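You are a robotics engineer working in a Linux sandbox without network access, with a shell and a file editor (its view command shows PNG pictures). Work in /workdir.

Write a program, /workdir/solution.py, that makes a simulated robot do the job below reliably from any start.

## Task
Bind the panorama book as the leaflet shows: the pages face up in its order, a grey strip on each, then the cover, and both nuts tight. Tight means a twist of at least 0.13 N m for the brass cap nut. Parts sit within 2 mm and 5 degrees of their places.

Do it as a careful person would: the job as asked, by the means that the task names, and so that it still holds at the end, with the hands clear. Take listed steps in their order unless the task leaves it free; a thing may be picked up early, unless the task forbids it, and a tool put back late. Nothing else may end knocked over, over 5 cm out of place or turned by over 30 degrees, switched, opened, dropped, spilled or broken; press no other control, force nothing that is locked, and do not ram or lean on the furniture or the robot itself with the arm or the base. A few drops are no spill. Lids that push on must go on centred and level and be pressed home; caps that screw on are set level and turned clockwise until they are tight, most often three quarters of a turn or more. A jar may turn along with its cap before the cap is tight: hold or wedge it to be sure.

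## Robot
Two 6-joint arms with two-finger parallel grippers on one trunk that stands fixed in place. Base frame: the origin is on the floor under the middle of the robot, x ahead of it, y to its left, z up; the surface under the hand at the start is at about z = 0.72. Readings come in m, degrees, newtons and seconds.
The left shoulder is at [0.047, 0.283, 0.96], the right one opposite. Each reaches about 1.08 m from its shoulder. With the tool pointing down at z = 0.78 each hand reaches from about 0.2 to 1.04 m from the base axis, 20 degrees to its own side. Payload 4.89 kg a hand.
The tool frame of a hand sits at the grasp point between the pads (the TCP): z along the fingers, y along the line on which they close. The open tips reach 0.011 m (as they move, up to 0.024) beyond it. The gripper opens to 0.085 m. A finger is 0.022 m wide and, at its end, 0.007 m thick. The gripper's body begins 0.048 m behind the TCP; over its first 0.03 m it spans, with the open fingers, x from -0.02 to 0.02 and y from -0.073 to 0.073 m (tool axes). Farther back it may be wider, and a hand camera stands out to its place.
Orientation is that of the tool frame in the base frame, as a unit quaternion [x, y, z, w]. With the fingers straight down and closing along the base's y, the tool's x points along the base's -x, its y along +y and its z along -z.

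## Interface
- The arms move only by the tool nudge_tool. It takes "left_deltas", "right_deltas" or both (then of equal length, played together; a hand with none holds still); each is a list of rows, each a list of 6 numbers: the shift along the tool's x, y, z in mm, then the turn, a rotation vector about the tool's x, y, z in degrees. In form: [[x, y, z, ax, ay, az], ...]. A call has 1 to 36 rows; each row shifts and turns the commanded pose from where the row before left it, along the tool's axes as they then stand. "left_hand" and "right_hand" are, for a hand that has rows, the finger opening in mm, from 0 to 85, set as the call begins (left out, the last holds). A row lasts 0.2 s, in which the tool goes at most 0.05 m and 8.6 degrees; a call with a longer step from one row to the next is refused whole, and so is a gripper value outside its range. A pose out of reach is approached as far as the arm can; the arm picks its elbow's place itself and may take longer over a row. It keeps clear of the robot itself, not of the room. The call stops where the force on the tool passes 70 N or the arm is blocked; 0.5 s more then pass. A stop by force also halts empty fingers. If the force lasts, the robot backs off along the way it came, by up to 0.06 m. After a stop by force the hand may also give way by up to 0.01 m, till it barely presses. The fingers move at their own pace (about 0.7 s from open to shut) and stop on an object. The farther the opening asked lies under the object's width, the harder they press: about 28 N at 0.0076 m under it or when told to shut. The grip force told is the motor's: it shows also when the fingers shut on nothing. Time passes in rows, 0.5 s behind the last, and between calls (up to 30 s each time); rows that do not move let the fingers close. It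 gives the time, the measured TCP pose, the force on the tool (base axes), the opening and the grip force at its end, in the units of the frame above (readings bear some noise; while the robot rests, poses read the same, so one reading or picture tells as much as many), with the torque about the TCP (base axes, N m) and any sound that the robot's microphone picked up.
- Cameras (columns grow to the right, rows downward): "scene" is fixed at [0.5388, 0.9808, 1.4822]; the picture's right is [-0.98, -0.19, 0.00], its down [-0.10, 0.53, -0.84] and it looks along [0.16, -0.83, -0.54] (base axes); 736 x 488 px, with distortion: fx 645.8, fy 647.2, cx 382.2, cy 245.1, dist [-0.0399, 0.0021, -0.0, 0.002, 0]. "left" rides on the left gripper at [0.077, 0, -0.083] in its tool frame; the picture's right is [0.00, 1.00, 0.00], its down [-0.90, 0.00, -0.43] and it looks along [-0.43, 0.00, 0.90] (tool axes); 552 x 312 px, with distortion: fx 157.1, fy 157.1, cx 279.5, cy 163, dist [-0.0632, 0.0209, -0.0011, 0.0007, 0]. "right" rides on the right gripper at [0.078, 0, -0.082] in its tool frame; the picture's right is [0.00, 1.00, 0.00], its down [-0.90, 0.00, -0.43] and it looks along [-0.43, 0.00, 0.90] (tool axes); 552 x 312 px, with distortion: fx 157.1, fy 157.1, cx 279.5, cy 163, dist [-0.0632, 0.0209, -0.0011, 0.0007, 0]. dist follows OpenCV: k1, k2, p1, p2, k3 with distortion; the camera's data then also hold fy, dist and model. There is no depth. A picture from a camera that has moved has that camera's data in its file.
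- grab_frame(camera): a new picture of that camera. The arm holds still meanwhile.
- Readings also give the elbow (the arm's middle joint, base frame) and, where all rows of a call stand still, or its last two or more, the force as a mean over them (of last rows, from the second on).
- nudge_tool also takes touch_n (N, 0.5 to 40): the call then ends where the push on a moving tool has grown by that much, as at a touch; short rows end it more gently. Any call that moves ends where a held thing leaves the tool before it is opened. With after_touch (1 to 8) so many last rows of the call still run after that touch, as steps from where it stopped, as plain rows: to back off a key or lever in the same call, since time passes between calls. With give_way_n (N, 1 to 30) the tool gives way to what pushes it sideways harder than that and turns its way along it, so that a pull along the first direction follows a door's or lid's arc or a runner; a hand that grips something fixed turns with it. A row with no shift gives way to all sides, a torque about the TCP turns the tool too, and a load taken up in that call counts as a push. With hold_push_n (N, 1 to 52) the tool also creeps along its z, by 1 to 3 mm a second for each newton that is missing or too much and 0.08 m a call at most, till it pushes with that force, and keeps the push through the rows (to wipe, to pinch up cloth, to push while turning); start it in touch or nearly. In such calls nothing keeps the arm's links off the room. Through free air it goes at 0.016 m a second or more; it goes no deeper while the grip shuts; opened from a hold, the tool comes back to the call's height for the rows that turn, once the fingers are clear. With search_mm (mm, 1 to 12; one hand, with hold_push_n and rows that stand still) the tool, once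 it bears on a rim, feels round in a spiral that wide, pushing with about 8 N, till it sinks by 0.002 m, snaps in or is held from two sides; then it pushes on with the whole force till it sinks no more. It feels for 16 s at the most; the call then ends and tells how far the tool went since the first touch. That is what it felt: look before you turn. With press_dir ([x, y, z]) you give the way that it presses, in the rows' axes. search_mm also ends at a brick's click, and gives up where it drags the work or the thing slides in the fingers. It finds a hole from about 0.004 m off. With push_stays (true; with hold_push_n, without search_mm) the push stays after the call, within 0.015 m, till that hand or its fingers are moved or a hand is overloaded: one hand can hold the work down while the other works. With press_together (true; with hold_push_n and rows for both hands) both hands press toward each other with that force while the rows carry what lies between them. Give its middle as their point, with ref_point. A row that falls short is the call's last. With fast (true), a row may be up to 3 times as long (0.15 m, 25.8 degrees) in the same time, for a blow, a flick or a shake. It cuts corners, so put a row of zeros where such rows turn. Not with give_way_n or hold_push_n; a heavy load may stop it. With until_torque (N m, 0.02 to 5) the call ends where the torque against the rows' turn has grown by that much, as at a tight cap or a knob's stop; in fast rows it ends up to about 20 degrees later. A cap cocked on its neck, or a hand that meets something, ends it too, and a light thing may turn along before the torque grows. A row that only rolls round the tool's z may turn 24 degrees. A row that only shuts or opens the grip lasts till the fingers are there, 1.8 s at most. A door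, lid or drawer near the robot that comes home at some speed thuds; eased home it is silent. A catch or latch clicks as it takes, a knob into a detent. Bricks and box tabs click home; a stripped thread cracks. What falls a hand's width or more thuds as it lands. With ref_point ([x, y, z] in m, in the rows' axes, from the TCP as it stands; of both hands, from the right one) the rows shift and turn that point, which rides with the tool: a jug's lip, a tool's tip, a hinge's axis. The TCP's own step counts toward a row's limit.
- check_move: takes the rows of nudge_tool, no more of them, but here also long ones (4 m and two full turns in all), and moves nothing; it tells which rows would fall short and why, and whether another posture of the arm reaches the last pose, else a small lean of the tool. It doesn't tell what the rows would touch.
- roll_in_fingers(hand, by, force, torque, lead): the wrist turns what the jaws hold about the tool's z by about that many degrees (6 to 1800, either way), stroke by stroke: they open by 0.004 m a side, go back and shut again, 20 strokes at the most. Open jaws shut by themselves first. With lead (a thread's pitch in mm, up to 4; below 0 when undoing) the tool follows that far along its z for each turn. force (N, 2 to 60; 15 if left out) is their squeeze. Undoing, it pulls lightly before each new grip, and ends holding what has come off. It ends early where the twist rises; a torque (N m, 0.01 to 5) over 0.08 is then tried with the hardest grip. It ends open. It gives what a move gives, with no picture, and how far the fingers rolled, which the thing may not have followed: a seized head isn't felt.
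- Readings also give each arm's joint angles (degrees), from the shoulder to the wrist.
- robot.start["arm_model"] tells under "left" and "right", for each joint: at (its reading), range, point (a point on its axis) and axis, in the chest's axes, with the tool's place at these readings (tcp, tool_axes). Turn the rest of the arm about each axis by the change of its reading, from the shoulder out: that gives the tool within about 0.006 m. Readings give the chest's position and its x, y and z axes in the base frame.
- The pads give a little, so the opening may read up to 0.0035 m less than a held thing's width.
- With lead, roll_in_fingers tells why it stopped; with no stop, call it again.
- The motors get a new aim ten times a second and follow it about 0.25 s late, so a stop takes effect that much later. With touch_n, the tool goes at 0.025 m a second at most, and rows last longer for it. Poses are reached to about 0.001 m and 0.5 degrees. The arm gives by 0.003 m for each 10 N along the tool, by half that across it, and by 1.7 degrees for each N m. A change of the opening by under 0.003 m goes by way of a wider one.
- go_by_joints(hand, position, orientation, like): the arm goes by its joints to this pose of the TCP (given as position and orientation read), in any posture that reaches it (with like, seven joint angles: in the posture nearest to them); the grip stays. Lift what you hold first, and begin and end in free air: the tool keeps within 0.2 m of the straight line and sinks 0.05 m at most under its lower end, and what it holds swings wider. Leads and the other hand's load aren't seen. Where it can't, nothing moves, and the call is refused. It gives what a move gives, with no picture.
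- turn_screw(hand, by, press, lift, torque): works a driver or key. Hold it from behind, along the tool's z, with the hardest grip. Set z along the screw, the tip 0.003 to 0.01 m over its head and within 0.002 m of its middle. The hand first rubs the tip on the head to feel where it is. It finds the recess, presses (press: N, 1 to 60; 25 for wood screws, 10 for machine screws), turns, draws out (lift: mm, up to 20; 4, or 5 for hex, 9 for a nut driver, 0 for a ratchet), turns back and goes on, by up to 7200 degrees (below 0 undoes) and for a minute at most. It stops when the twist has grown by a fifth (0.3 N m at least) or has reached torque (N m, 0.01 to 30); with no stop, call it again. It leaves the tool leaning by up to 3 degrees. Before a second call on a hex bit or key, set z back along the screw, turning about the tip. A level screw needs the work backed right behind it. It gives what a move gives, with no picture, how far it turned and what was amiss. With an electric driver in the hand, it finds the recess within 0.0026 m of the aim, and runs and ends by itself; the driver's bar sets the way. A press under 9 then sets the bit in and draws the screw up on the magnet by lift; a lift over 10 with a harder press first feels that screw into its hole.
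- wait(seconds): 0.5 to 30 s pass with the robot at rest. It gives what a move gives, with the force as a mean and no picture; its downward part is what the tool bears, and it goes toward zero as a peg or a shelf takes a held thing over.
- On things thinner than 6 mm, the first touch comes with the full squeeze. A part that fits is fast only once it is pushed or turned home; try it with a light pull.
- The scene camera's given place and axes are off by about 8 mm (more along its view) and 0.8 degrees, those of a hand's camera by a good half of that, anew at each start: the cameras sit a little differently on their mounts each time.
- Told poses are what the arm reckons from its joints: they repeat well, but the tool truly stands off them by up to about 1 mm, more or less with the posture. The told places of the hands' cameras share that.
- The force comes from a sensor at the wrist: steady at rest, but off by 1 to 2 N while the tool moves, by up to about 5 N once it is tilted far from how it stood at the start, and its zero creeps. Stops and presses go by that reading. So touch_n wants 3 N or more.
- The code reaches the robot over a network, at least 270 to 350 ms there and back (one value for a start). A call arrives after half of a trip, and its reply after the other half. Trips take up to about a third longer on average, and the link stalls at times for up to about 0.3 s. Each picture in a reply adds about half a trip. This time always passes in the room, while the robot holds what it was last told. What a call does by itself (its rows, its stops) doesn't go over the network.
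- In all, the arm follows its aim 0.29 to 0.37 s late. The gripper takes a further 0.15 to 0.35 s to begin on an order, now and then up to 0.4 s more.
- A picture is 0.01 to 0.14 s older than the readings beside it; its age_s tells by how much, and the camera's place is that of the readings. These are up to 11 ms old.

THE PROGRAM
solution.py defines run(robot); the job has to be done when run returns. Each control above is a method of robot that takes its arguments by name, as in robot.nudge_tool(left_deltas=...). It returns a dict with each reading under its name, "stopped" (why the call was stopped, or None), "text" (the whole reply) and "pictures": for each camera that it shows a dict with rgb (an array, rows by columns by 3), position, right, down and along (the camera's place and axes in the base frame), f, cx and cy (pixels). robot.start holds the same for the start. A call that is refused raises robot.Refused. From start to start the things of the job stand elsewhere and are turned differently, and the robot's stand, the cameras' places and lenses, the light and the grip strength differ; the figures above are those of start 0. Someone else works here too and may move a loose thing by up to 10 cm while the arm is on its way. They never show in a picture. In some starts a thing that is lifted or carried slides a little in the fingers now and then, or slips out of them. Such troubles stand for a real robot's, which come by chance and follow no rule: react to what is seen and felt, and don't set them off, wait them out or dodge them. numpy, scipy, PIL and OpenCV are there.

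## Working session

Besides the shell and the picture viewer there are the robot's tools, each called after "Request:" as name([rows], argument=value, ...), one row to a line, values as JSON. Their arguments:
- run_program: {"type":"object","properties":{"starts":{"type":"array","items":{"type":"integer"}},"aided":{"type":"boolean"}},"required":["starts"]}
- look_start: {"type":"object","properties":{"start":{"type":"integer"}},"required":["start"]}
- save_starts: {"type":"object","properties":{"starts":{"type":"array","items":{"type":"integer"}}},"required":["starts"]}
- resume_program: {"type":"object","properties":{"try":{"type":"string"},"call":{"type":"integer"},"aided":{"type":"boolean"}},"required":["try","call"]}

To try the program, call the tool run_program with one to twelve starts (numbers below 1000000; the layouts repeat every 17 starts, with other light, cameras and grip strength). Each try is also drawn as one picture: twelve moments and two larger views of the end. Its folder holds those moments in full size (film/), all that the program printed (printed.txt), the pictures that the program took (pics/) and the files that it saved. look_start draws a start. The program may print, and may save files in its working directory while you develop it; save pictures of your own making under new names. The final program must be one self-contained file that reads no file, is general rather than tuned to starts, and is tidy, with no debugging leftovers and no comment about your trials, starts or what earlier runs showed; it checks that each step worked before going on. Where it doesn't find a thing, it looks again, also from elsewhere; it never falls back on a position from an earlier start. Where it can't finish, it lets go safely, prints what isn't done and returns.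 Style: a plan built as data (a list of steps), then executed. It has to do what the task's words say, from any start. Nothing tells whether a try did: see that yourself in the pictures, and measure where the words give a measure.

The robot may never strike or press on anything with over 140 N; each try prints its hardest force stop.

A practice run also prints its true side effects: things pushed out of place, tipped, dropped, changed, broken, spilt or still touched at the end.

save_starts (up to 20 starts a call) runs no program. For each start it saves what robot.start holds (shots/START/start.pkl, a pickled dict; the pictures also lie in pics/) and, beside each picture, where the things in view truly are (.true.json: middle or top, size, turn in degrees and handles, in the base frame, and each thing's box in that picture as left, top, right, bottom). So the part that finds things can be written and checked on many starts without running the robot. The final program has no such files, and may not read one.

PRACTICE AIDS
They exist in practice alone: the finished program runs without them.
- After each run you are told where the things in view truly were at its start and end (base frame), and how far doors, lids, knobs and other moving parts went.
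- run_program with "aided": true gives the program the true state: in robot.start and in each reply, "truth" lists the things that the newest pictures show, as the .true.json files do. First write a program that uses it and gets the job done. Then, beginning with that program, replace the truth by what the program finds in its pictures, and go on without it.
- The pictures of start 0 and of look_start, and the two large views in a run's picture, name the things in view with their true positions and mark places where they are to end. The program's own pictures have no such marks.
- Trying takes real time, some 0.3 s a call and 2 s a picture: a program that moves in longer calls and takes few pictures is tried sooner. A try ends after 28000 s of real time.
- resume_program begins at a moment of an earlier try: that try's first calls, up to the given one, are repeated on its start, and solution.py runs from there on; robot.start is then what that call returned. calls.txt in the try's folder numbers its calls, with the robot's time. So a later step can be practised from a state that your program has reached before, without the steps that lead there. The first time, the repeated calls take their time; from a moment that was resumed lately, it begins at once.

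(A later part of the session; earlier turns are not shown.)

Request:
run_program(starts=[100,101,102,103,104,105,106,107,108,109,110,111], aided=false)

```text
start 100: the program ran to its end; ended at 2521 s after 778 calls; force stops 0; side effects: none; picture: runs/038_start100/film.png
truly, at the start (base frame, m): red album page middle [0.698, -0.014, 0.74], turned -158.0 degrees; spacer strip middle [0.678, 0.084, 0.722], turned 173.0 degrees; yellow album page middle [0.741, -0.294, 0.74], turned -93.0 degrees; spacer strip middle [0.924, -0.032, 0.723], turned 99.0 degrees; green album page middle [0.934, 0.063, 0.723], turned -103.0 degrees; spacer strip middle [0.844, 0.175, 0.737], turned -95.0 degrees; blue album page middle [0.866, -0.252, 0.739], turned 59.0 degrees; spacer strip middle [0.697, -0.093, 0.739], turned -3.0 degrees; purple album page middle [0.649, 0.196, 0.74], turned 90.0 degrees; spacer strip middle [0.679, -0.153, 0.739], turned -13.0 degrees; front album cover middle [0.653, -0.29, 0.739], turned -93.0 degrees; brass cap nut middle [0.953, -0.221, 0.726], turned 81.0 degrees; brass cap nut middle [0.887, 0.082, 0.726], turned 25.0 degrees; cover rest middle [0.741, -0.294, 0.728], turned -93.0 degrees; page rest middle [0.75, 0.21, 0.728], turned -89.0 degrees; strip rest middle [0.7, -0.046, 0.728], turned -3.0 degrees
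truly, at the end (base frame, m): red album page middle [0.84, -0.05, 0.744], turned -90.0 degrees; spacer strip middle [0.86, -0.05, 0.766], turned 90.0 degrees; yellow album page middle [0.84, -0.05, 0.749], turned -90.0 degrees; spacer strip middle [0.86, -0.05, 0.756], turned -90.0 degrees; green album page middle [0.84, -0.05, 0.755], turned -90.0 degrees; spacer strip middle [0.86, -0.05, 0.761], turned 90.0 degrees; blue album page middle [0.839, -0.05, 0.76], turned -90.0 degrees; spacer strip middle [0.86, -0.05, 0.745], turned -90.0 degrees; purple album page middle [0.84, -0.05, 0.766], turned -90.0 degrees; spacer strip middle [0.86, -0.05, 0.75], turned -90.0 degrees; front album cover middle [0.84, -0.05, 0.77], turned -90.0 degrees; brass cap nut middle [0.86, -0.095, 0.778], turned -24.0 degrees; brass cap nut middle [0.86, -0.005, 0.778], turned -107.0 degrees; red clip cup middle [0.67, 0.56, 0.741], turned -90.0 degrees
The book is bound.

start 101: the program ran to its end; ended at 1412 s after 604 calls; force stops 0; side effects: none; picture: runs/038_start101/film.png
truly, at the start (base frame, m): red album page middle [0.901, 0.32, 0.74], turned 49.0 degrees; spacer strip middle [0.606, 0.157, 0.722], turned -92.0 degrees; yellow album page middle [0.677, -0.159, 0.741], turned 92.0 degrees; spacer strip middle [0.951, 0.055, 0.722], turned -118.0 degrees; green album page middle [0.75, 0.286, 0.737], turned 62.0 degrees; spacer strip middle [0.698, 0.0, 0.739], turned 0.0 degrees; blue album page middle [0.886, -0.323, 0.731], turned -160.0 degrees; spacer strip middle [0.67, -0.167, 0.738], turned -122.0 degrees; purple album page middle [0.719, 0.071, 0.74], turned -160.0 degrees; spacer strip middle [0.848, -0.155, 0.736], turned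 105.0 degrees; front album cover middle [0.93, -0.156, 0.722], turned 86.0 degrees; brass cap nut middle [0.966, -0.003, 0.726], turned 115.0 degrees; brass cap nut middle [0.936, -0.248, 0.726], turned -42.0 degrees; page rest middle [0.792, 0.296, 0.728], turned -106.0 degrees; strip rest middle [0.698, 0.0, 0.728], turned 0.0 degrees; cover rest middle [0.755, -0.235, 0.728], turned -90.0 degrees
truly, at the end (base frame, m): red album page middle [0.839, 0.001, 0.744], turned -90.0 degrees; spacer strip middle [0.86, 0.0, 0.745], turned 90.0 degrees; yellow album page middle [0.84, 0.0, 0.749], turned -90.0 degrees; spacer strip middle [0.86, 0.0, 0.766], turned -90.0 degrees; green album page middle [0.84, 0.0, 0.755], turned -90.0 degrees; spacer strip middle [0.86, 0.0, 0.761], turned 90.0 degrees; blue album page middle [0.84, 0.001, 0.76], turned -90.0 degrees; spacer strip middle [0.86, 0.0, 0.756], turned 90.0 degrees; purple album page middle [0.84, 0.0, 0.766], turned -90.0 degrees; spacer strip middle [0.86, 0.0, 0.75], turned -90.0 degrees; front album cover middle [0.84, 0.001, 0.77], turned -90.0 degrees; brass cap nut middle [0.86, -0.045, 0.778], turned 12.0 degrees; brass cap nut middle [0.86, 0.045, 0.778], turned -138.0 degrees; red clip cup middle [0.67, 0.61, 0.741], turned -90.0 degrees; green clip cup middle [0.67, 0.695, 0.741], turned -90.0 degrees; yellow felt pen middle [0.8, 0.626, 0.795], turned -90.0 degrees
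The book is bound.

start 102: the program ran to its end; ended at 3242 s after 933 calls; force stops 0; side effects: none; picture: runs/038_start102/film.png
truly, at the start (base frame, m): red album page middle [0.666, -0.019, 0.74], turned 8.0 degrees; spacer strip middle [0.666, 0.055, 0.728], turned -18.0 degrees; yellow album page middle [0.768, -0.318, 0.74], turned -91.0 degrees; spacer strip middle [0.94, 0.146, 0.729], turned -92.0 degrees; green album page middle [0.912, 0.135, 0.734], turned 49.0 degrees; spacer strip middle [0.679, -0.068, 0.739], turned -1.0 degrees; blue album page middle [0.903, -0.306, 0.733], turned 75.0 degrees; spacer strip middle [0.589, 0.082, 0.722], turned 78.0 degrees; purple album page middle [0.724, 0.275, 0.732], turned -174.0 degrees; spacer strip middle [0.733, -0.116, 0.739], turned -124.0 degrees; front album cover middle [0.665, -0.355, 0.737], turned 79.0 degrees; brass cap nut middle [0.92, -0.115, 0.726], turned -41.0 degrees; brass cap nut middle [0.898, -0.004, 0.726], turned 76.0 degrees; page rest middle [0.755, 0.185, 0.728], turned -90.0 degrees; cover rest middle [0.768, -0.318, 0.728], turned -91.0 degrees; strip rest middle [0.679, -0.068, 0.728], turned -1.0 degrees
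truly, at the end (base frame, m): red album page middle [0.84, -0.05, 0.744], turned -90.0 degrees; yellow album page middle [0.84, -0.05, 0.749], turned -91.0 degrees; green album page middle [0.84, -0.05, 0.755], turned -91.0 degrees; blue album page middle [0.84, -0.051, 0.76], turned -90.0 degrees; purple album page middle [0.84, -0.05, 0.766], turned -90.0 degrees; spacer strip middle [0.86, -0.05, 0.766], turned 90.0 degrees; front album cover middle [0.84, -0.05, 0.77], turned -91.0 degrees; brass cap nut middle [0.86, -0.006, 0.778], turned -144.0 degrees; brass cap nut middle [0.86, -0.096, 0.778], turned -136.0 degrees; red clip cup middle [0.67, 0.56, 0.741], turned -90.0 degrees; green clip cup middle [0.67, 0.645, 0.741], turned -90.0 degrees; pen ring middle [0.67, 0.75, 0.728], turned -78.0 degrees; yellow felt pen middle [0.8, 0.576, 0.795], turned -90.0 degrees; orange felt pen middle [0.8, 0.624, 0.795], turned -90.0 degrees; red felt pen middle [0.85, 0.576, 0.795], turned -90.0 degrees; blue felt pen middle [0.85, 0.624, 0.795], turned -90.0 degrees
The book is bound.

start 103: the program ran to its end; ended at 1730 s after 747 calls; force stops 0; side effects: none; picture: runs/038_start103/film.png
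truly, at the start (base frame, m): red album page middle [0.898, 0.252, 0.733], turned 88.0 degrees; spacer strip middle [0.698, 0.093, 0.739], turned 0.0 degrees; yellow album page middle [0.708, -0.128, 0.733], turned -24.0 degrees; spacer strip middle [0.6, 0.041, 0.722], turned 95.0 degrees; green album page middle [0.712, 0.302, 0.738], turned -68.0 degrees; spacer strip middle [0.766, 0.109, 0.738], turned 172.0 degrees; blue album page middle [0.883, -0.258, 0.736], turned 107.0 degrees; spacer strip middle [0.914, 0.104, 0.723], turned 10.0 degrees; purple album page middle [0.691, 0.012, 0.74], turned -150.0 degrees; spacer strip middle [0.825, -0.098, 0.738], turned 31.0 degrees; front album cover middle [0.661, -0.349, 0.737], turned 114.0 degrees; brass cap nut middle [0.909, -0.123, 0.726], turned -69.0 degrees; brass cap nut middle [0.922, -0.023, 0.726], turned -61.0 degrees; cover rest middle [0.755, -0.286, 0.728], turned -71.0 degrees; strip rest middle [0.698, 0.0, 0.728], turned 0.0 degrees; page rest middle [0.756, 0.269, 0.728], turned -93.0 degrees
truly, at the end (base frame, m): red album page middle [0.84, 0.0, 0.744], turned -90.0 degrees; spacer strip middle [0.859, -0.001, 0.756], turned 90.0 degrees; yellow album page middle [0.84, 0.0, 0.749], turned -90.0 degrees; spacer strip middle [0.86, 0.0, 0.766], turned -90.0 degrees; green album page middle [0.84, 0.0, 0.755], turned -90.0 degrees; spacer strip middle [0.86, 0.0, 0.75], turned 90.0 degrees; blue album page middle [0.839, 0.0, 0.76], turned -90.0 degrees; spacer strip middle [0.859, 0.0, 0.761], turned -90.0 degrees; purple album page middle [0.84, 0.0, 0.766], turned -90.0 degrees; spacer strip middle [0.86, 0.0, 0.745], turned 90.0 degrees; front album cover middle [0.84, 0.0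, 0.77], turned -90.0 degrees; brass cap nut middle [0.86, 0.044, 0.778], turned 52.0 degrees; brass cap nut middle [0.86, -0.046, 0.778], turned -4.0 degrees; yellow felt pen middle [0.8, 0.626, 0.795], turned -90.0 degrees; orange felt pen middle [0.8, 0.674, 0.795], turned -90.0 degrees; red felt pen middle [0.85, 0.626, 0.795], turned -90.0 degrees
The book is bound.

start 104: the program ran to its end; ended at 1318 s after 554 calls; force stops 0; side effects: none; picture: runs/038_start104/film.png
truly, at the start (base frame, m): red album page middle [0.877, 0.312, 0.74], turned 2.0 degrees; spacer strip middle [0.694, 0.055, 0.739], turned -3.0 degrees; yellow album page middle [0.677, -0.109, 0.742], turned -23.0 degrees; spacer strip middle [0.691, 0.008, 0.739], turned -3.0 degrees; green album page middle [0.661, 0.27, 0.74], turned -96.0 degrees; spacer strip middle [0.907, 0.163, 0.722], turned 94.0 degrees; blue album page middle [0.884, -0.307, 0.74], turned 76.0 degrees; spacer strip middle [0.685, -0.084, 0.739], turned -8.0 degrees; purple album page middle [0.748, 0.261, 0.74], turned -96.0 degrees; spacer strip middle [0.917, -0.016, 0.722], turned 76.0 degrees; front album cover middle [0.697, -0.283, 0.735], turned 176.0 degrees; brass cap nut middle [0.861, 0.132, 0.726], turned -73.0 degrees; brass cap nut middle [0.935, 0.108, 0.726], turned 54.0 degrees; cover rest middle [0.771, -0.287, 0.728], turned -108.0 degrees; page rest middle [0.748, 0.261, 0.728], turned -96.0 degrees; strip rest middle [0.688, -0.039, 0.728], turned -3.0 degrees
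truly, at the end (base frame, m): red album page middle [0.839, 0.0, 0.744], turned -90.0 degrees; spacer strip middle [0.86, 0.0, 0.745], turned 90.0 degrees; yellow album page middle [0.839, 0.0, 0.749], turned -90.0 degrees; spacer strip middle [0.86, 0.0, 0.75], turned 90.0 degrees; green album page middle [0.839, 0.0, 0.755], turned -90.0 degrees; spacer strip middle [0.859, 0.0, 0.761], turned -90.0 degrees; blue album page middle [0.839, 0.0, 0.76], turned -90.0 degrees; spacer strip middle [0.86, 0.0, 0.756], turned 90.0 degrees; purple album page middle [0.84, 0.0, 0.766], turned -90.0 degrees; spacer strip middle [0.859, 0.0, 0.766], turned 90.0 degrees; front album cover middle [0.84, 0.0, 0.77], turned -90.0 degrees; brass cap nut middle [0.86, 0.045, 0.778], turned 157.0 degrees; brass cap nut middle [0.86, -0.045, 0.778], turned 120.0 degrees; red clip cup middle [0.67, 0.61, 0.741], turned -90.0 degrees; green clip cup middle [0.67, 0.695, 0.741], turned -90.0 degrees; yellow felt pen middle [0.8, 0.626, 0.795], turned -90.0 degrees
The book is bound.

start 105: the program ran to its end; ended at 1511 s after 692 calls; force stops 0; side effects: none; picture: runs/038_start105/film.png
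truly, at the start (base frame, m): red album page middle [0.866, 0.179, 0.74], turned 56.0 degrees; spacer strip middle [0.656, 0.003, 0.735], turned -100.0 degrees; yellow album page middle [0.714, -0.049, 0.736], turned -118.0 degrees; spacer strip middle [0.7, 0.122, 0.731], turned 171.0 degrees; green album page middle [0.662, 0.146, 0.74], turned -89.0 degrees; spacer strip middle [0.6, -0.04, 0.722], turned 89.0 degrees; blue album page middle [0.917, -0.083, 0.723], turned -91.0 degrees; spacer strip middle [0.605, 0.142, 0.722], turned 84.0 degrees; purple album page middle [0.745, 0.274, 0.738], turned -85.0 degrees; spacer strip middle [0.628, -0.165, 0.731], turned -117.0 degrees; front album cover middle [0.827, -0.331, 0.734], turned -96.0 degrees; brass cap nut middle [0.816, -0.101, 0.726], turned 12.0 degrees; brass cap nut middle [0.899, 0.04, 0.726], turned -138.0 degrees; page rest middle [0.755, 0.235, 0.728], turned -90.0 degrees; cover rest middle [0.755, -0.235, 0.728], turned -90.0 degrees; strip rest middle [0.698, 0.0, 0.728], turned 0.0 degrees
truly, at the end (base frame, m): red album page middle [0.839, 0.0, 0.744], turned -90.0 degrees; spacer strip middle [0.86, 0.0, 0.766], turned 91.0 degrees; yellow album page middle [0.839, 0.0, 0.749], turned -90.0 degrees; spacer strip middle [0.86, 0.0, 0.756], turned 90.0 degrees; green album page middle [0.84, 0.0, 0.755], turned -90.0 degrees; spacer strip middle [0.86, 0.0, 0.745], turned 90.0 degrees; blue album page middle [0.84, 0.0, 0.76], turned -90.0 degrees; spacer strip middle [0.86, 0.0, 0.75], turned -89.0 degrees; purple album page middle [0.84, 0.0, 0.766], turned -90.0 degrees; spacer strip middle [0.86, 0.0, 0.761], turned 90.0 degrees; front album cover middle [0.84, 0.0, 0.77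], turned -90.0 degrees; brass cap nut middle [0.86, 0.045, 0.778], turned 164.0 degrees; brass cap nut middle [0.86, -0.045, 0.778], turned 39.0 degrees; red clip cup middle [0.67, 0.61, 0.741], turned -90.0 degrees; green clip cup middle [0.67, 0.695, 0.741], turned -90.0 degrees; yellow felt pen middle [0.8, 0.626, 0.795], turned -90.0 degrees
The book is bound.

start 106: the program ran to its end; ended at 1361 s after 550 calls; force stops 0; side effects: none; picture: runs/038_start106/film.png
truly, at the start (base frame, m): red album page middle [0.912, 0.216, 0.737], turned -133.0 degrees; spacer strip middle [0.76, 0.081, 0.722], turned 176.0 degrees; yellow album page middle [0.88, -0.297, 0.732], turned 38.0 degrees; spacer strip middle [0.694, -0.152, 0.739], turned 172.0 degrees; green album page middle [0.707, 0.179, 0.74], turned -87.0 degrees; spacer strip middle [0.698, -0.05, 0.739], turned 0.0 degrees; blue album page middle [0.681, 0.026, 0.74], turned -28.0 degrees; spacer strip middle [0.727, -0.188, 0.722], turned 7.0 degrees; purple album page middle [0.785, 0.239, 0.74], turned 87.0 degrees; spacer strip middle [0.723, -0.137, 0.736], turned 170.0 degrees; front album cover middle [0.696, -0.282, 0.735], turned 148.0 degrees; brass cap nut middle [0.637, 0.225, 0.726], turned -50.0 degrees; brass cap nut middle [0.946, -0.156, 0.726], turned -81.0 degrees; page rest middle [0.795, 0.183, 0.728], turned -87.0 degrees; strip rest middle [0.698, -0.05, 0.728], turned 0.0 degrees; cover rest middle [0.733, -0.293, 0.728], turned -93.0 degrees
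truly, at the end (base frame, m): red album page middle [0.84, -0.049, 0.744], turned -90.0 degrees; spacer strip middle [0.86, -0.049, 0.766], turned 90.0 degrees; yellow album page middle [0.841, -0.049, 0.749], turned -90.0 degrees; spacer strip middle [0.86, -0.049, 0.75], turned -90.0 degrees; green album page middle [0.841, -0.049, 0.755], turned -90.0 degrees; spacer strip middle [0.86, -0.05, 0.745], turned 90.0 degrees; blue album page middle [0.84, -0.049, 0.76], turned -90.0 degrees; spacer strip middle [0.861, -0.049, 0.761], turned 90.0 degrees; purple album page middle [0.84, -0.049, 0.766], turned -90.0 degrees; spacer strip middle [0.86, -0.049, 0.756], turned -90.0 degrees; front album cover middle [0.841, -0.049, 0.77], turned -90.0 degrees; brass cap nut middle [0.86, -0.005, 0.778], turned 163.0 degrees; brass cap nut middle [0.86, -0.095, 0.778], turned 11.0 degrees; red felt pen middle [0.85, 0.576, 0.795], turned -90.0 degrees
The book is bound.

start 107: the program ran to its end; ended at 1462 s after 648 calls; force stops 0; side effects: none; picture: runs/038_start107/film.png
truly, at the start (base frame, m): red album page middle [0.915, 0.092, 0.74], turned 109.0 degrees; spacer strip middle [1.007, -0.069, 0.722], turned 80.0 degrees; yellow album page middle [0.805, -0.435, 0.74], turned -90.0 degrees; spacer strip middle [0.663, -0.222, 0.722], turned 89.0 degrees; green album page middle [0.703, -0.057, 0.74], turned -61.0 degrees; spacer strip middle [0.645, -0.148, 0.726], turned -123.0 degrees; blue album page middle [0.95, -0.356, 0.735], turned -127.0 degrees; spacer strip middle [0.769, -0.252, 0.736], turned 15.0 degrees; purple album page middle [0.805, 0.035, 0.74], turned -90.0 degrees; spacer strip middle [0.797, -0.16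, 0.735], turned 90.0 degrees; front album cover middle [0.717, -0.435, 0.739], turned -90.0 degrees; brass cap nut middle [0.866, -0.072, 0.726], turned -149.0 degrees; brass cap nut middle [0.939, -0.27, 0.726], turned 51.0 degrees; page rest middle [0.805, 0.035, 0.728], turned -90.0 degrees; cover rest middle [0.805, -0.435, 0.728], turned -90.0 degrees; strip rest middle [0.748, -0.2, 0.728], turned 0.0 degrees
truly, at the end (base frame, m): red album page middle [0.889, -0.2, 0.744], turned -90.0 degrees; yellow album page middle [0.89, -0.2, 0.749], turned -90.0 degrees; green album page middle [0.889, -0.2, 0.755], turned -90.0 degrees; spacer strip middle [0.91, -0.201, 0.75], turned 90.0 degrees; blue album page middle [0.889, -0.201, 0.76], turned -90.0 degrees; spacer strip middle [0.91, -0.201, 0.745], turned 90.0 degrees; purple album page middle [0.89, -0.2, 0.766], turned -90.0 degrees; spacer strip middle [0.91, -0.2, 0.766], turned -90.0 degrees; front album cover middle [0.89, -0.2, 0.77], turned -90.0 degrees; brass cap nut middle [0.91, -0.155, 0.778], turned 28.0 degrees; brass cap nut middle [0.91, -0.245, 0.778], turned -55.0 degrees; pen ring middle [0.72, 0.6, 0.728], turned -78.0 degrees; green clip cup middle [0.72, 0.495, 0.741], turned -90.0 degrees; red clip cup middle [0.72, 0.41, 0.741], turned -90.0 degrees; orange felt pen middle [0.85, 0.474, 0.795], turned -90.0 degrees
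The book is bound.

start 108: the program ran to its end; ended at 2129 s after 954 calls; force stops 0; side effects: none; picture: runs/038_start108/film.png
truly, at the start (base frame, m): red album page middle [0.867, 0.28, 0.734], turned -92.0 degrees; spacer strip middle [0.66, 0.144, 0.738], turned -140.0 degrees; yellow album page middle [0.733, -0.282, 0.74], turned -91.0 degrees; spacer strip middle [0.867, 0.111, 0.726], turned -14.0 degrees; green album page middle [0.693, 0.272, 0.735], turned 180.0 degrees; spacer strip middle [0.621, -0.1, 0.722], turned 91.0 degrees; blue album page middle [0.809, -0.332, 0.739], turned -90.0 degrees; spacer strip middle [0.781, -0.056, 0.728], turned 91.0 degrees; purple album page middle [0.66, 0.029, 0.739], turned 176.0 degrees; spacer strip middle [0.705, -0.147, 0.739], turned 1.0 degrees; front album cover middle [0.623, -0.264, 0.739], turned -65.0 degrees; brass cap nut middle [0.933, 0.053, 0.726], turned -52.0 degrees; brass cap nut middle [0.902, -0.003, 0.726], turned 28.0 degrees; cover rest middle [0.733, -0.282, 0.728], turned -91.0 degrees; page rest middle [0.737, 0.199, 0.728], turned -85.0 degrees; strip rest middle [0.704, -0.053, 0.728], turned 1.0 degrees
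truly, at the end (base frame, m): red album page middle [0.84, -0.05, 0.744], turned -90.0 degrees; yellow album page middle [0.839, -0.05, 0.749], turned -90.0 degrees; green album page middle [0.84, -0.05, 0.755], turned -90.0 degrees; blue album page middle [0.84, -0.05, 0.76], turned -90.0 degrees; spacer strip middle [0.797, -0.06, 0.722], turned 90.0 degrees; purple album page middle [0.84, -0.05, 0.766], turned -90.0 degrees; front album cover middle [0.623, -0.264, 0.739], turned -65.0 degrees; brass cap nut middle [0.933, 0.053, 0.726], turned -52.0 degrees; brass cap nut middle [0.902, -0.003, 0.726], turned 28.0 degrees; red felt pen middle [0.85, 0.576, 0.795], turned -90.0 degrees
Stopped: found no strip part that can be taken. Not done: thread strip; thread cover; screw 0; screw 1; tighten 1; tighten 0; tighten 1; withdraw

start 109: the program ran to its end; ended at 1969 s after 730 calls; force stops 0; side effects: none; picture: runs/038_start109/film.png
truly, at the start (base frame, m): red album page middle [0.925, 0.17, 0.723], turned 62.0 degrees; spacer strip middle [0.59, 0.211, 0.722], turned -91.0 degrees; yellow album page middle [0.717, -0.084, 0.74], turned -14.0 degrees; spacer strip middle [0.655, 0.097, 0.736], turned -36.0 degrees; green album page middle [0.67, 0.24, 0.74], turned -90.0 degrees; spacer strip middle [0.713, -0.121, 0.73], turned 1.0 degrees; blue album page middle [0.907, -0.31, 0.736], turned -13.0 degrees; spacer strip middle [0.714, 0.026, 0.736], turned 47.0 degrees; purple album page middle [0.81, 0.163, 0.738], turned -89.0 degrees; spacer strip middle [0.932, -0.132, 0.722], turned -108.0 degrees; front album cover middle [0.631, -0.246, 0.736], turned -87.0 degrees; brass cap nut middle [0.952, 0.123, 0.726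], turned 119.0 degrees; brass cap nut middle [0.899, 0.04, 0.726], turned 149.0 degrees; page rest middle [0.758, 0.24, 0.728], turned -90.0 degrees; cover rest middle [0.761, -0.246, 0.728], turned -89.0 degrees; strip rest middle [0.689, 0.017, 0.728], turned 2.0 degrees
truly, at the end (base frame, m): red album page middle [0.84, 0.0, 0.744], turned -91.0 degrees; spacer strip middle [0.86, 0.0, 0.745], turned 91.0 degrees; yellow album page middle [0.839, 0.0, 0.749], turned -90.0 degrees; spacer strip middle [0.86, 0.0, 0.761], turned 90.0 degrees; green album page middle [0.839, 0.0, 0.755], turned -90.0 degrees; spacer strip middle [0.86, 0.0, 0.75], turned 90.0 degrees; blue album page middle [0.84, 0.0, 0.76], turned -90.0 degrees; spacer strip middle [0.86, 0.0, 0.756], turned 90.0 degrees; purple album page middle [0.84, 0.0, 0.766], turned -90.0 degrees; spacer strip middle [0.86, 0.0, 0.766], turned 90.0 degrees; front album cover middle [0.84, 0.0, 0.77], turned -90.0 degrees; brass cap nut middle [0.86, -0.046, 0.778], turned -55.0 degrees; brass cap nut middle [0.86, 0.044, 0.778], turned -114.0 degrees; red clip cup middle [0.67, 0.61, 0.741], turned -90.0 degrees; green clip cup middle [0.67, 0.695, 0.741], turned -90.0 degrees; yellow felt pen middle [0.8, 0.626, 0.795], turned -90.0 degrees
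The book is bound.

start 110: the program ran to its end; ended at 1595 s after 657 calls; force stops 0; side effects: none; picture: runs/038_start110/film.png
truly, at the start (base frame, m): red album page middle [0.707, 0.144, 0.742], turned -7.0 degrees; spacer strip middle [0.817, 0.264, 0.737], turned -120.0 degrees; yellow album page middle [0.777, -0.334, 0.74], turned -81.0 degrees; spacer strip middle [0.682, 0.016, 0.736], turned -8.0 degrees; green album page middle [0.911, 0.148, 0.723], turned -90.0 degrees; spacer strip middle [0.667, 0.149, 0.735], turned 167.0 degrees; blue album page middle [0.863, -0.263, 0.74], turned 116.0 degrees; spacer strip middle [0.711, -0.096, 0.739], turned 3.0 degrees; purple album page middle [0.698, -0.07, 0.742], turned -32.0 degrees; spacer strip middle [0.913, -0.06, 0.722], turned -99.0 degrees; front album cover middle [0.681, -0.298, 0.739], turned 93.0 degrees; brass cap nut middle [0.992, -0.072, 0.726], turned 90.0 degrees; brass cap nut middle [0.985, 0.002, 0.726], turned 15.0 degrees; page rest middle [0.751, 0.193, 0.728], turned -88.0 degrees; cover rest middle [0.777, -0.334, 0.728], turned -81.0 degrees; red clip cup middle [0.67, 0.56, 0.741], turned -90.0 degrees
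truly, at the end (base frame, m): red album page middle [0.84, -0.049, 0.744], turned -90.0 degrees; spacer strip middle [0.86, -0.05, 0.75], turned 90.0 degrees; yellow album page middle [0.84, -0.05, 0.749], turned -90.0 degrees; spacer strip middle [0.86, -0.05, 0.745], turned -90.0 degrees; green album page middle [0.839, -0.05, 0.755], turned -90.0 degrees; spacer strip middle [0.86, -0.05, 0.756], turned -90.0 degrees; blue album page middle [0.84, -0.05, 0.76], turned -90.0 degrees; spacer strip middle [0.86, -0.05, 0.766], turned 90.0 degrees; purple album page middle [0.84, -0.049, 0.766], turned -90.0 degrees; spacer strip middle [0.86, -0.05, 0.761], turned -90.0 degrees; front album cover middle [0.84, -0.049, 0.77], turned -90.0 degrees; brass cap nut middle [0.86, -0.005, 0.778], turned 38.0 degrees; brass cap nut middle [0.86, -0.095, 0.778], turned 22.0 degrees; red clip cup middle [0.67, 0.56, 0.741], turned -90.0 degrees; green clip cup middle [0.67, 0.645, 0.741], turned -90.0 degrees; pen ring middle [0.67, 0.75, 0.728], turned -78.0 degrees
The book is bound.

start 111: the program ran to its end; ended at 1995 s after 858 calls; force stops 0; side effects: none; picture: runs/038_start111/film.png
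truly, at the start (base frame, m): red album page middle [0.928, 0.201, 0.723], turned -85.0 degrees; spacer strip middle [0.862, 0.113, 0.737], turned 81.0 degrees; yellow album page middle [0.87, -0.364, 0.74], turned -151.0 degrees; spacer strip middle [0.698, -0.003, 0.739], turned 0.0 degrees; green album page middle [0.673, 0.156, 0.737], turned -94.0 degrees; spacer strip middle [0.853, -0.212, 0.733], turned 24.0 degrees; blue album page middle [0.661, -0.051, 0.738], turned -2.0 degrees; spacer strip middle [0.871, -0.326, 0.73], turned 152.0 degrees; purple album page middle [0.759, 0.14, 0.739], turned -80.0 degrees; spacer strip middle [0.942, -0.159, 0.722], turned -104.0 degrees; front album cover middle [0.67, -0.271, 0.739], turned -99.0 degrees; brass cap nut middle [0.915, -0.047, 0.726], turned 151.0 degrees; brass cap nut middle [0.961, 0.021, 0.726], turned 70.0 degrees; cover rest middle [0.757, -0.285, 0.728], turned -99.0 degrees; yellow felt pen middle [0.8, 0.576, 0.795], turned -90.0 degrees; red felt pen middle [0.85, 0.576, 0.795], turned -90.0 degrees
truly, at the end (base frame, m): red album page middle [0.84, -0.05, 0.744], turned -91.0 degrees; yellow album page middle [0.839, -0.05, 0.749], turned -90.0 degrees; green album page middle [0.84, -0.05, 0.755], turned -91.0 degrees; blue album page middle [0.84, -0.05, 0.76], turned -90.0 degrees; purple album page middle [0.84, -0.049, 0.766], turned -91.0 degrees; front album cover middle [0.84, -0.049, 0.77], turned -91.0 degrees; brass cap nut middle [0.86, -0.005, 0.778], turned -168.0 degrees; brass cap nut middle [0.86, -0.095, 0.778], turned -90.0 degrees
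The book is bound.
```

```bash
cd /workdir; for s in 100 101 102 103 104 105 106 107 108 109 110 111; do echo "== $s"; cat runs/038_start$s/printed.txt | cut -c1-250 | head -30; done; ls runs/038_start108 runs/038_start108/film; ls runs/038_start108/pics | wc -l
```

```text
== 100
The book is bound.
== 101
The book is bound.
== 102
The book is bound.
== 103
The book is bound.
== 104
The book is bound.
== 105
The book is bound.
== 106
The book is bound.
== 107
The book is bound.
== 108
Stopped: found no strip part that can be taken. Not done: thread strip; thread cover; screw 0; screw 1; tighten 1; tighten 0; tighten 1; withdraw
== 109
The book is bound.
== 110
The book is bound.
== 111
The book is bound.
runs/038_start108:
calls.txt
film
film.png
pics
printed.txt
solution.py

runs/038_start108/film:
00_0s.png
01_52s.png
02_120s.png
03_195s.png
04_327s.png
05_467s.png
06_735s.png
07_958s.png
08_1192s.png
09_1479s.png
10_1730s.png
11_2129s.png
810
```

View /workdir/runs/038_start108/film.png

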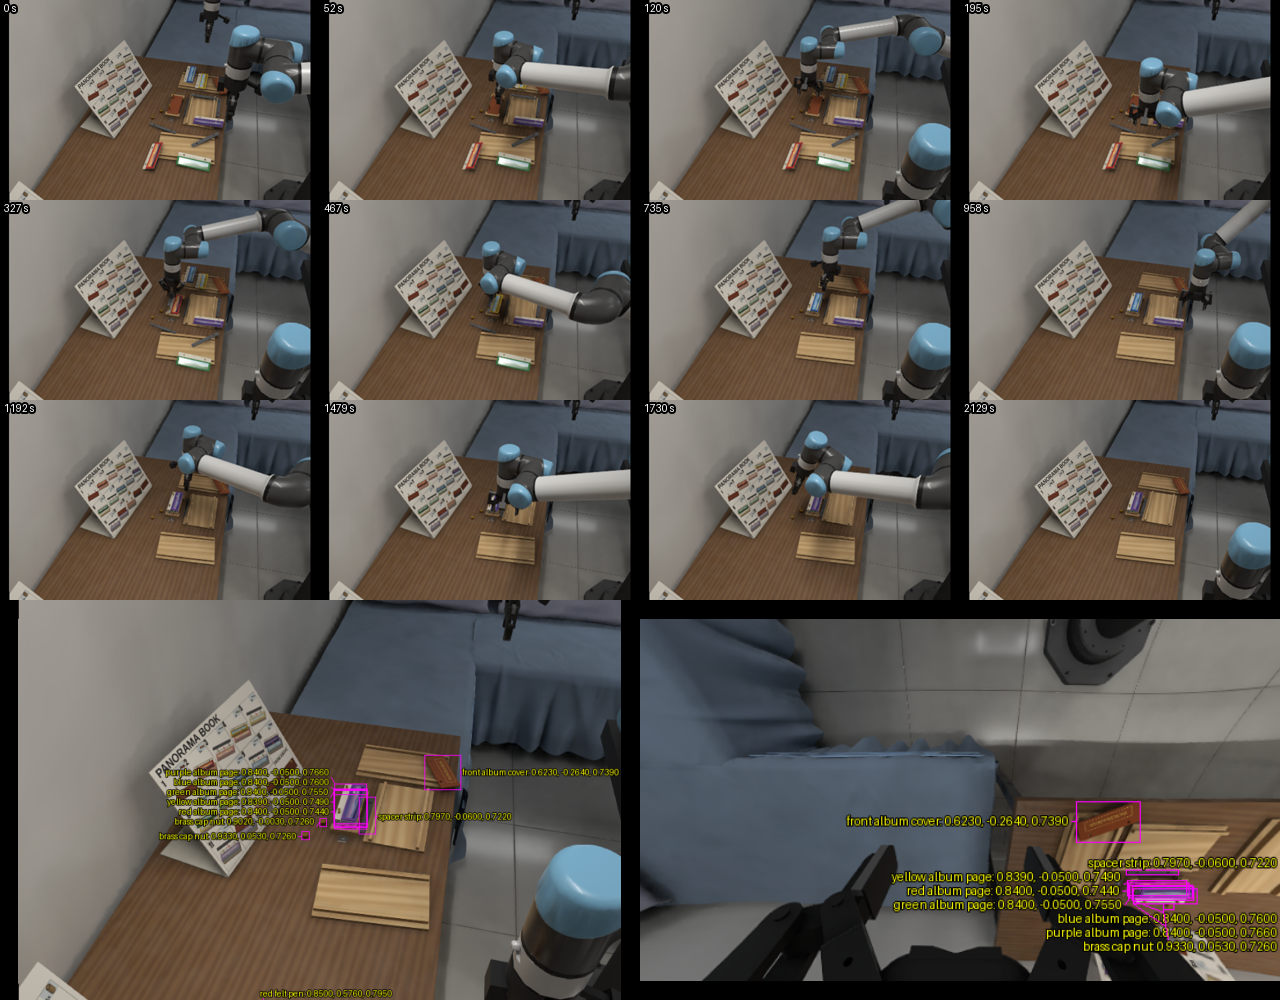

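```bash
cd /workdir; wc -l runs/038_start108/calls.txt; head -5 runs/038_start108/calls.txt | cut -c1-300; ls runs/038_start108/pics | sed -n '1,12p'; cat src/45_grasps.py
```

```text
954 runs/038_start108/calls.txt
1 3.4 s nudge_tool
2 5.9 s nudge_tool
3 6.2 s grab_frame
4 8.8 s nudge_tool
5 9.1 s grab_frame
000_left.json
000_left.png
000_right.json
000_right.png
000_scene.json
000_scene.png
004_right.json
004_right.png
006_right.json
006_right.png
009_right.json
009_right.png

# ------------------------------------------------------------------------------------ grasps

def gripper_points(opening, closed=None):
    """Points on the gripper's underside in the tool frame, over all the way that its fingers close."""
    closed = opening if closed is None else closed
    tip, half = tip_reach(closed), opening / 2
    finger = np.vstack([lattice(np.linspace(-11, 11, 5), np.linspace(closed / 2, half + 7.2, 4), [tip]),
                        *(lattice((-11, 0, 11), (half, half + 7 + 0.4 * rise), [tip - rise]) for rise in (4, 8, 12, 17)),
                        lattice((-15, 0, 15), (half + 10, half + 20), (tip - 22, tip - 34)),
                        lattice((-20, 20), (12, 42, 73), [-45])])
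    return np.vstack([finger, finger * (1, -1, 1), lattice((60, 97), (-20, 0, 20), (-58, -100))])


SHUT_FINGERS = gripper_points(0)
# Balls that cover a hand with its camera and wrist: x, y and z in the tool frame, and the radius.
HAND = np.array([(0, 0, 10, 15), (0, -25, -25, 22), (0, 25, -25, 22), (0, -45, -60, 28), (0, 45, -60, 28), (78, 0, -83, 32)]
                + [(0, 0, -z, 48) for z in range(110, 300, 45)], float)


def clearances(tools, other):
    """How far a hand in each of these poses stays from a hand in the other pose."""
    balls = np.array([apply(tool, HAND[:, :3]) for tool in tools])
    gaps = np.linalg.norm(balls[:, :, None] - apply(other, HAND[:, :3]), axis=3)
    return (gaps - HAND[:, 3] - HAND[:, 3:]).min((1, 2))


class Relief:
    """How high the things on the table stand, mm by mm."""

    ORIGIN, SIZE = np.array([400, -800]), np.array([900, 1600])

    def __init__(self, things):
        heights = np.full(self.SIZE, TABLE, np.float32)
        for thing in things:
            normal = thing.pose[:3, 2]
            for box in thing.shape.solids:
                points = apply(thing.pose, corners(box)) - (*self.ORIGIN, 0)
                low, high = (np.clip(bound[:2].round().astype(int), 0, self.SIZE) for bound in (points.min(0), points.max(0) + 1))
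                if np.all(high > low):
                    outline = cv2.convexHull(((points[:, :2] - low)[:, ::-1] * 16).astype(np.int32))
                    inside = cv2.fillConvexPoly(np.zeros(high - low, np.uint8), outline, 1, shift=4)
                    cells = lattice(*map(range, low, high)).reshape(*(high - low), 2)
                    top = np.minimum(points[1, 2] - (cells - points[1, :2]) @ normal[:2] / normal[2], points[:, 2].max())
                    window = heights[low[0]:high[0], low[1]:high[1]]
                    window[:] = np.maximum(window, inside * top)
        self.maps = {0: heights}

    def room(self, places, points, margin):
        """For each pose, how far the lowest of the points stays above all that is within the margin."""
        if margin not in self.maps:
            disc = np.linalg.norm(lattice(*[range(-margin, margin + 1)] * 2), axis=1) < margin + 0.5
            self.maps[margin] = cv2.dilate(self.maps[0], disc.reshape(2 * margin + 1, -1).astype(np.uint8))
        places = np.float32(places)
        x, y, z = (places[..., axis, :3] @ np.float32(points).T + places[..., axis, 3:] for axis in range(3))
        rows, columns = (np.clip(c - first + 0.5, 0, size - 1).astype(int) for c, first, size in zip((x, y), self.ORIGIN, self.SIZE))
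        return (z - self.maps[margin][rows, columns]).min(-1)


@dataclass
class Span:
    """Two opposite edges to take a part by: their y, their heights, and how low the tips should go."""
    sides: tuple
    tops: tuple
    level: float
    cost: float = 0.0


SPANS = {colour: [Span((-Y, Y), (PAGE, HINGE), -1.5), Span((-Y, 10), (PAGE, PAGE), HINGE, 1.0)] for colour in PAGE_ORDER}
SPANS.update(strip=[Span((-8, 8), (STRIP, STRIP), -1.5)], cover=[Span((-Y, Y), (COVER, COVER), -1.5)],
             nut=[Span((-NUT_RADIUS, NUT_RADIUS), (NUT, NUT), 3.0)])
# The gap between a pad and the part on the way down, the margin kept to other things, and the cost.
APPROACHES = ((5.0, 4, 0.0), (3.0, 2, 0.8), (1.5, 1, 2.5), (1.2, 0, 6.0))


@dataclass
class Grasp:
    """A way to take a thing.

    `lands` tells if the tips go down on something, `slack` how far short they may stop, and `hold` is
    the thing's pose in the tool frame.
    """
    thing: Thing
    tool: np.ndarray
    width: float
    opening: float
    lands: bool
    slack: float
    cost: float
    hold: np.ndarray


def grasps(thing, relief):
    """The ways to take a thing by two opposite edges without touching others. A tumbled nut is taken aslant, so that it can be righted."""
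    if thing.kind == "nut":
        spins = [0] if thing.tumble == 90 else range(0, 360, 10)
        grid = lattice([0], spins, (0, -6, 6, -12, 12), range(-40, 41, 8), (0, 180) if thing.tumble else [0])
    else:
        upright = np.degrees(np.arctan2(-thing.pose[2, 1], thing.pose[2, 2]))
        rolls = np.r_[0, -5, 5, -10, 10, np.clip((0.75 * upright, upright), -25, 25)]
        grid = lattice(range(-60, 61, 5), [0], rolls, range(-40, 41, 8), (0, 180))
    offset, spin, roll, pitch, flip = grid.T
    spun = Rotation.from_euler("z", spin, degrees=True)
    axes = (spun * Rotation.from_euler("XYZ", np.c_[roll, pitch, flip], degrees=True)).as_matrix() @ FINGERS_DOWN[:3, :3]
    along = axes[:, :, 2]
    lean = np.degrees(np.arccos(np.clip(-along @ thing.pose[2, :3], -1, 1)))
    corner = np.abs(np.tan(np.radians(pitch))) * (thing.kind != "nut")
    found = []
    for span, (gap, margin, tightness) in itertools.product(SPANS[thing.kind], APPROACHES):
        def point(y, z):
            return spun.apply(np.c_[offset, np.full((len(offset), 2), (y, z))])

        middle = point(np.mean(span.sides), (np.mean(span.tops) + max(span.level, 0)) / 2)

        def depth(y, z):
            return np.sum((point(y, z) - middle) * along, 1)

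        if span.level == HINGE:
            wanted = depth(span.sides[1], HINGE) - 11 * corner - (gap + 7.5) * np.sin(np.radians(np.maximum(-roll, 0)))
        else:
            wanted = np.maximum(*(depth(y, span.level) for y in span.sides)) - 7 * corner
        widths = np.ptp(span.sides) * np.cos(np.radians(roll)) + (min(span.tops) - max(span.level, 0)) * np.abs(np.sin(np.radians(roll)))
        reached, room, tools = wanted.copy(), np.zeros(len(grid)), np.zeros((len(grid), 4, 4))
        for width in np.unique(widths):
            chosen = np.flatnonzero((widths == width) & (lean < 45))
            points = gripper_points(width + 2 * gap, width)
            for _ in range(3):
                reached[chosen] += np.minimum(room[chosen], 0) / np.cos(np.radians(lean[chosen]))
                tools[chosen] = thing.pose @ poses(middle[chosen] + (reached[chosen, None] - tip_reach(width)) * along[chosen], axes[chosen])
                room[chosen] = relief.room(tools[chosen], points, margin)
        bites = np.array([(reached + 7 * corner - depth(y, top)) * -along[:, 2] for y, top in zip(span.sides, span.tops)])
        bite = bites.min(0) / (2.5 if thing.kind == "nut" else 1)
        costs = (span.cost + tightness + (offset / 32) ** 2 + (pitch / 22) ** 2 + (lean / 40) ** 2 + np.minimum((roll / 7) ** 2, 5 + np.abs(roll) / 8)
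                 + 0.8 * np.maximum(3.3 - bite, 0) ** 2 + bool(thing.tumble) * (40 - pitch) / 5)
        for k in np.flatnonzero((lean < 45) & (room > -0.2) & (bite > 1.0) & (bites.max(0) < 32)):
            lands = room[k] < 1 or span.level == HINGE
            found.append(Grasp(thing, tools[k], widths[k], widths[k] + 2 * gap, lands, 2.5 if lands else 4.0, costs[k],
                               inverse(tools[k]) @ thing.pose @ turn("z", spin[k]) @ TUMBLES[thing.tumble]))
    return found


def pinches(thing, relief):
    """The ways to take a part that leans steeply by its two faces, at its upper edge. It lines up with the fingers as they close."""
    steepness = np.degrees(np.arctan2(abs(thing.pose[2, 1]), thing.pose[2, 2]))
    if thing.kind == "nut" or steepness < 24:
        return []
    side, half = np.sign(thing.pose[2, 1]), thing.shape.corners[:, 1].max()
    thickness, depth = SPANS[thing.kind][0].tops[int(side > 0)], min(half + 1, 14)
    grid, found = lattice(range(-50, 51, 10), range(-30, 31, 10), (0, 180)), []
    offset, pitch, flip = grid.T
    edges = thing.pose @ poses(np.c_[offset, np.full((len(grid), 2), (side * half, thickness / 2))])
    axes = Rotation.from_euler("ZXZ", np.c_[pitch, np.full(len(grid), -90 * side), flip], degrees=True).as_matrix()
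    fingers = poses(0 * grid, axes) @ pose((0, 0, tip_reach(thickness) - depth)) @ FINGERS_DOWN
    for lean, (gap, margin, tightness) in itertools.product(range(-20, 51, 10), APPROACHES):
        skew = 90 - steepness - lean
        if not -6 < skew < (70 if thing.kind == "strip" else 32):
            continue
        sway = min(depth * np.tan(np.radians(skew)), 2 * half * np.sin(np.radians(skew)))
        opening = thickness + abs(sway) + gap + 4
        lined_up = edges @ turn("x", side * skew) @ pose((0, 0, (sway + 4 - gap) / 2))
        tools, points, back = lined_up @ fingers, gripper_points(opening, thickness), np.zeros(len(grid))
        for _ in range(3):
            room = relief.room(tools @ poses(-back[:, None] * UP), points, margin)
            back += np.clip(room, -20, 0) / tools[:, 2, 2]
        tools = tools @ poses(-back[:, None] * UP)
        soles = lattice((-8, 0, 8), np.outer((-1, 1), opening / 2 + np.array([1.5, 3.5, 5.5])).ravel(), [tip_reach(thickness)])
        lands = relief.room(tools, soles, 0) < 1.5
        hover = np.where(lands, 0, np.clip(1.5 - room, 0, 1.5))
        bites = depth - back - hover
        costs = (3 + 3 * tightness + (offset / 32) ** 2 + (pitch / 22) ** 2 + (lean / 30) ** 2 + 8 * (depth / np.maximum(bites, 1) - 1)
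                 + (skew / (50 if thing.kind == "strip" else 14)) ** 2)
        for k in np.flatnonzero((room > -0.3) & (bites > 0.3 * depth) & (tools[:, 2, 2] < -0.55)):
            tool = tools[k] @ pose((0, 0, -hover[k]))
            hold = inverse(tool) @ lined_up[k] @ inverse(edges[k]) @ thing.pose
            found.append(Grasp(thing, tool, thickness, opening, lands[k], max(bites[k] - 2, 2.5), costs[k], hold))
    return found


def shut_fingers(yaw, leans):
    """Poses of the shut hand with its lowest point at the origin, for each lean and each quarter turn, and their leans."""
    tools = np.array([tool_pose((0, 0, 0), yaw + quarter, lean[:2]) @ pose((0, 0, -tip_reach(0))) for lean in leans for quarter in range(0, 360, 90)])
    tools[:, 2, 3] -= (tools[:, 2, :3] @ SHUT_FINGERS.T).min(1) + tools[:, 2, 3]
    return tools, np.repeat(np.linalg.norm(leans, axis=1), 4)


def pushes(thing, shift, outward):
    """How shut fingers can slide a part by a shift: costs, poses, stroke, and whether they rub on its top or shove from behind."""
    half, way = thing.shape.corners[:, :2].max(0), unit(shift)
    local, across, leans = (way @ thing.pose[:3, :3])[:2], np.cross(way, UP), np.radians(range(0, 41, 8))
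    axis = np.abs(local).argmax()
    if abs(local[axis]) > (0.99, 0.94)[axis]:
        tools, lean = shut_fingers(heading(thing.pose), [angle * pivot for angle in leans for pivot in (np.cross(outward, UP), way, -way)])
        for gap, aside in lattice((10, 14, 18, 23), (0, -2, 2, -4, 4)):
            spot = apply(thing.pose, -np.sign(local[axis]) * (half[axis] + gap) * np.eye(3)[axis]) + aside * across
            yield gap / 20 + abs(aside) / 4 + lean, shifted(tools, spot), shift + (gap - 8) * way, False
    if abs(thing.pose[2, 0]) < 0.25:
        tools, lean = shut_fingers(heading(thing.pose), np.outer(leans, np.cross(outward, UP)))
        for spot in lattice((0, -20, 20, -40, 40), (0, -4, 4)):
            # A rubbed part lags behind the fingers, so they go farther, as far as they can stay on it.
            lead = min(0.6 * np.linalg.norm(shift), np.min((half + 3 - spot * np.sign(local)) / (np.abs(local) + 1e-6)))
            yield (5 + abs(spot[0]) / 40 - lead / np.linalg.norm(shift) + slope(thing.pose) / 8 + 5 * lean,
                   shifted(tools, apply(thing.pose, np.r_[spot, thing.shape.top])), shift + lead * way, True)


def finger_zone(kind):
    """Points on the ground beside a part that must be free if it is to be taken by its middle."""
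    half = SHAPES[kind].corners[:, 1].max()
    return lattice(range(-15, 16, 5), np.r_[half:half + 16:4, -half:-half - 16:-4], [0])
```

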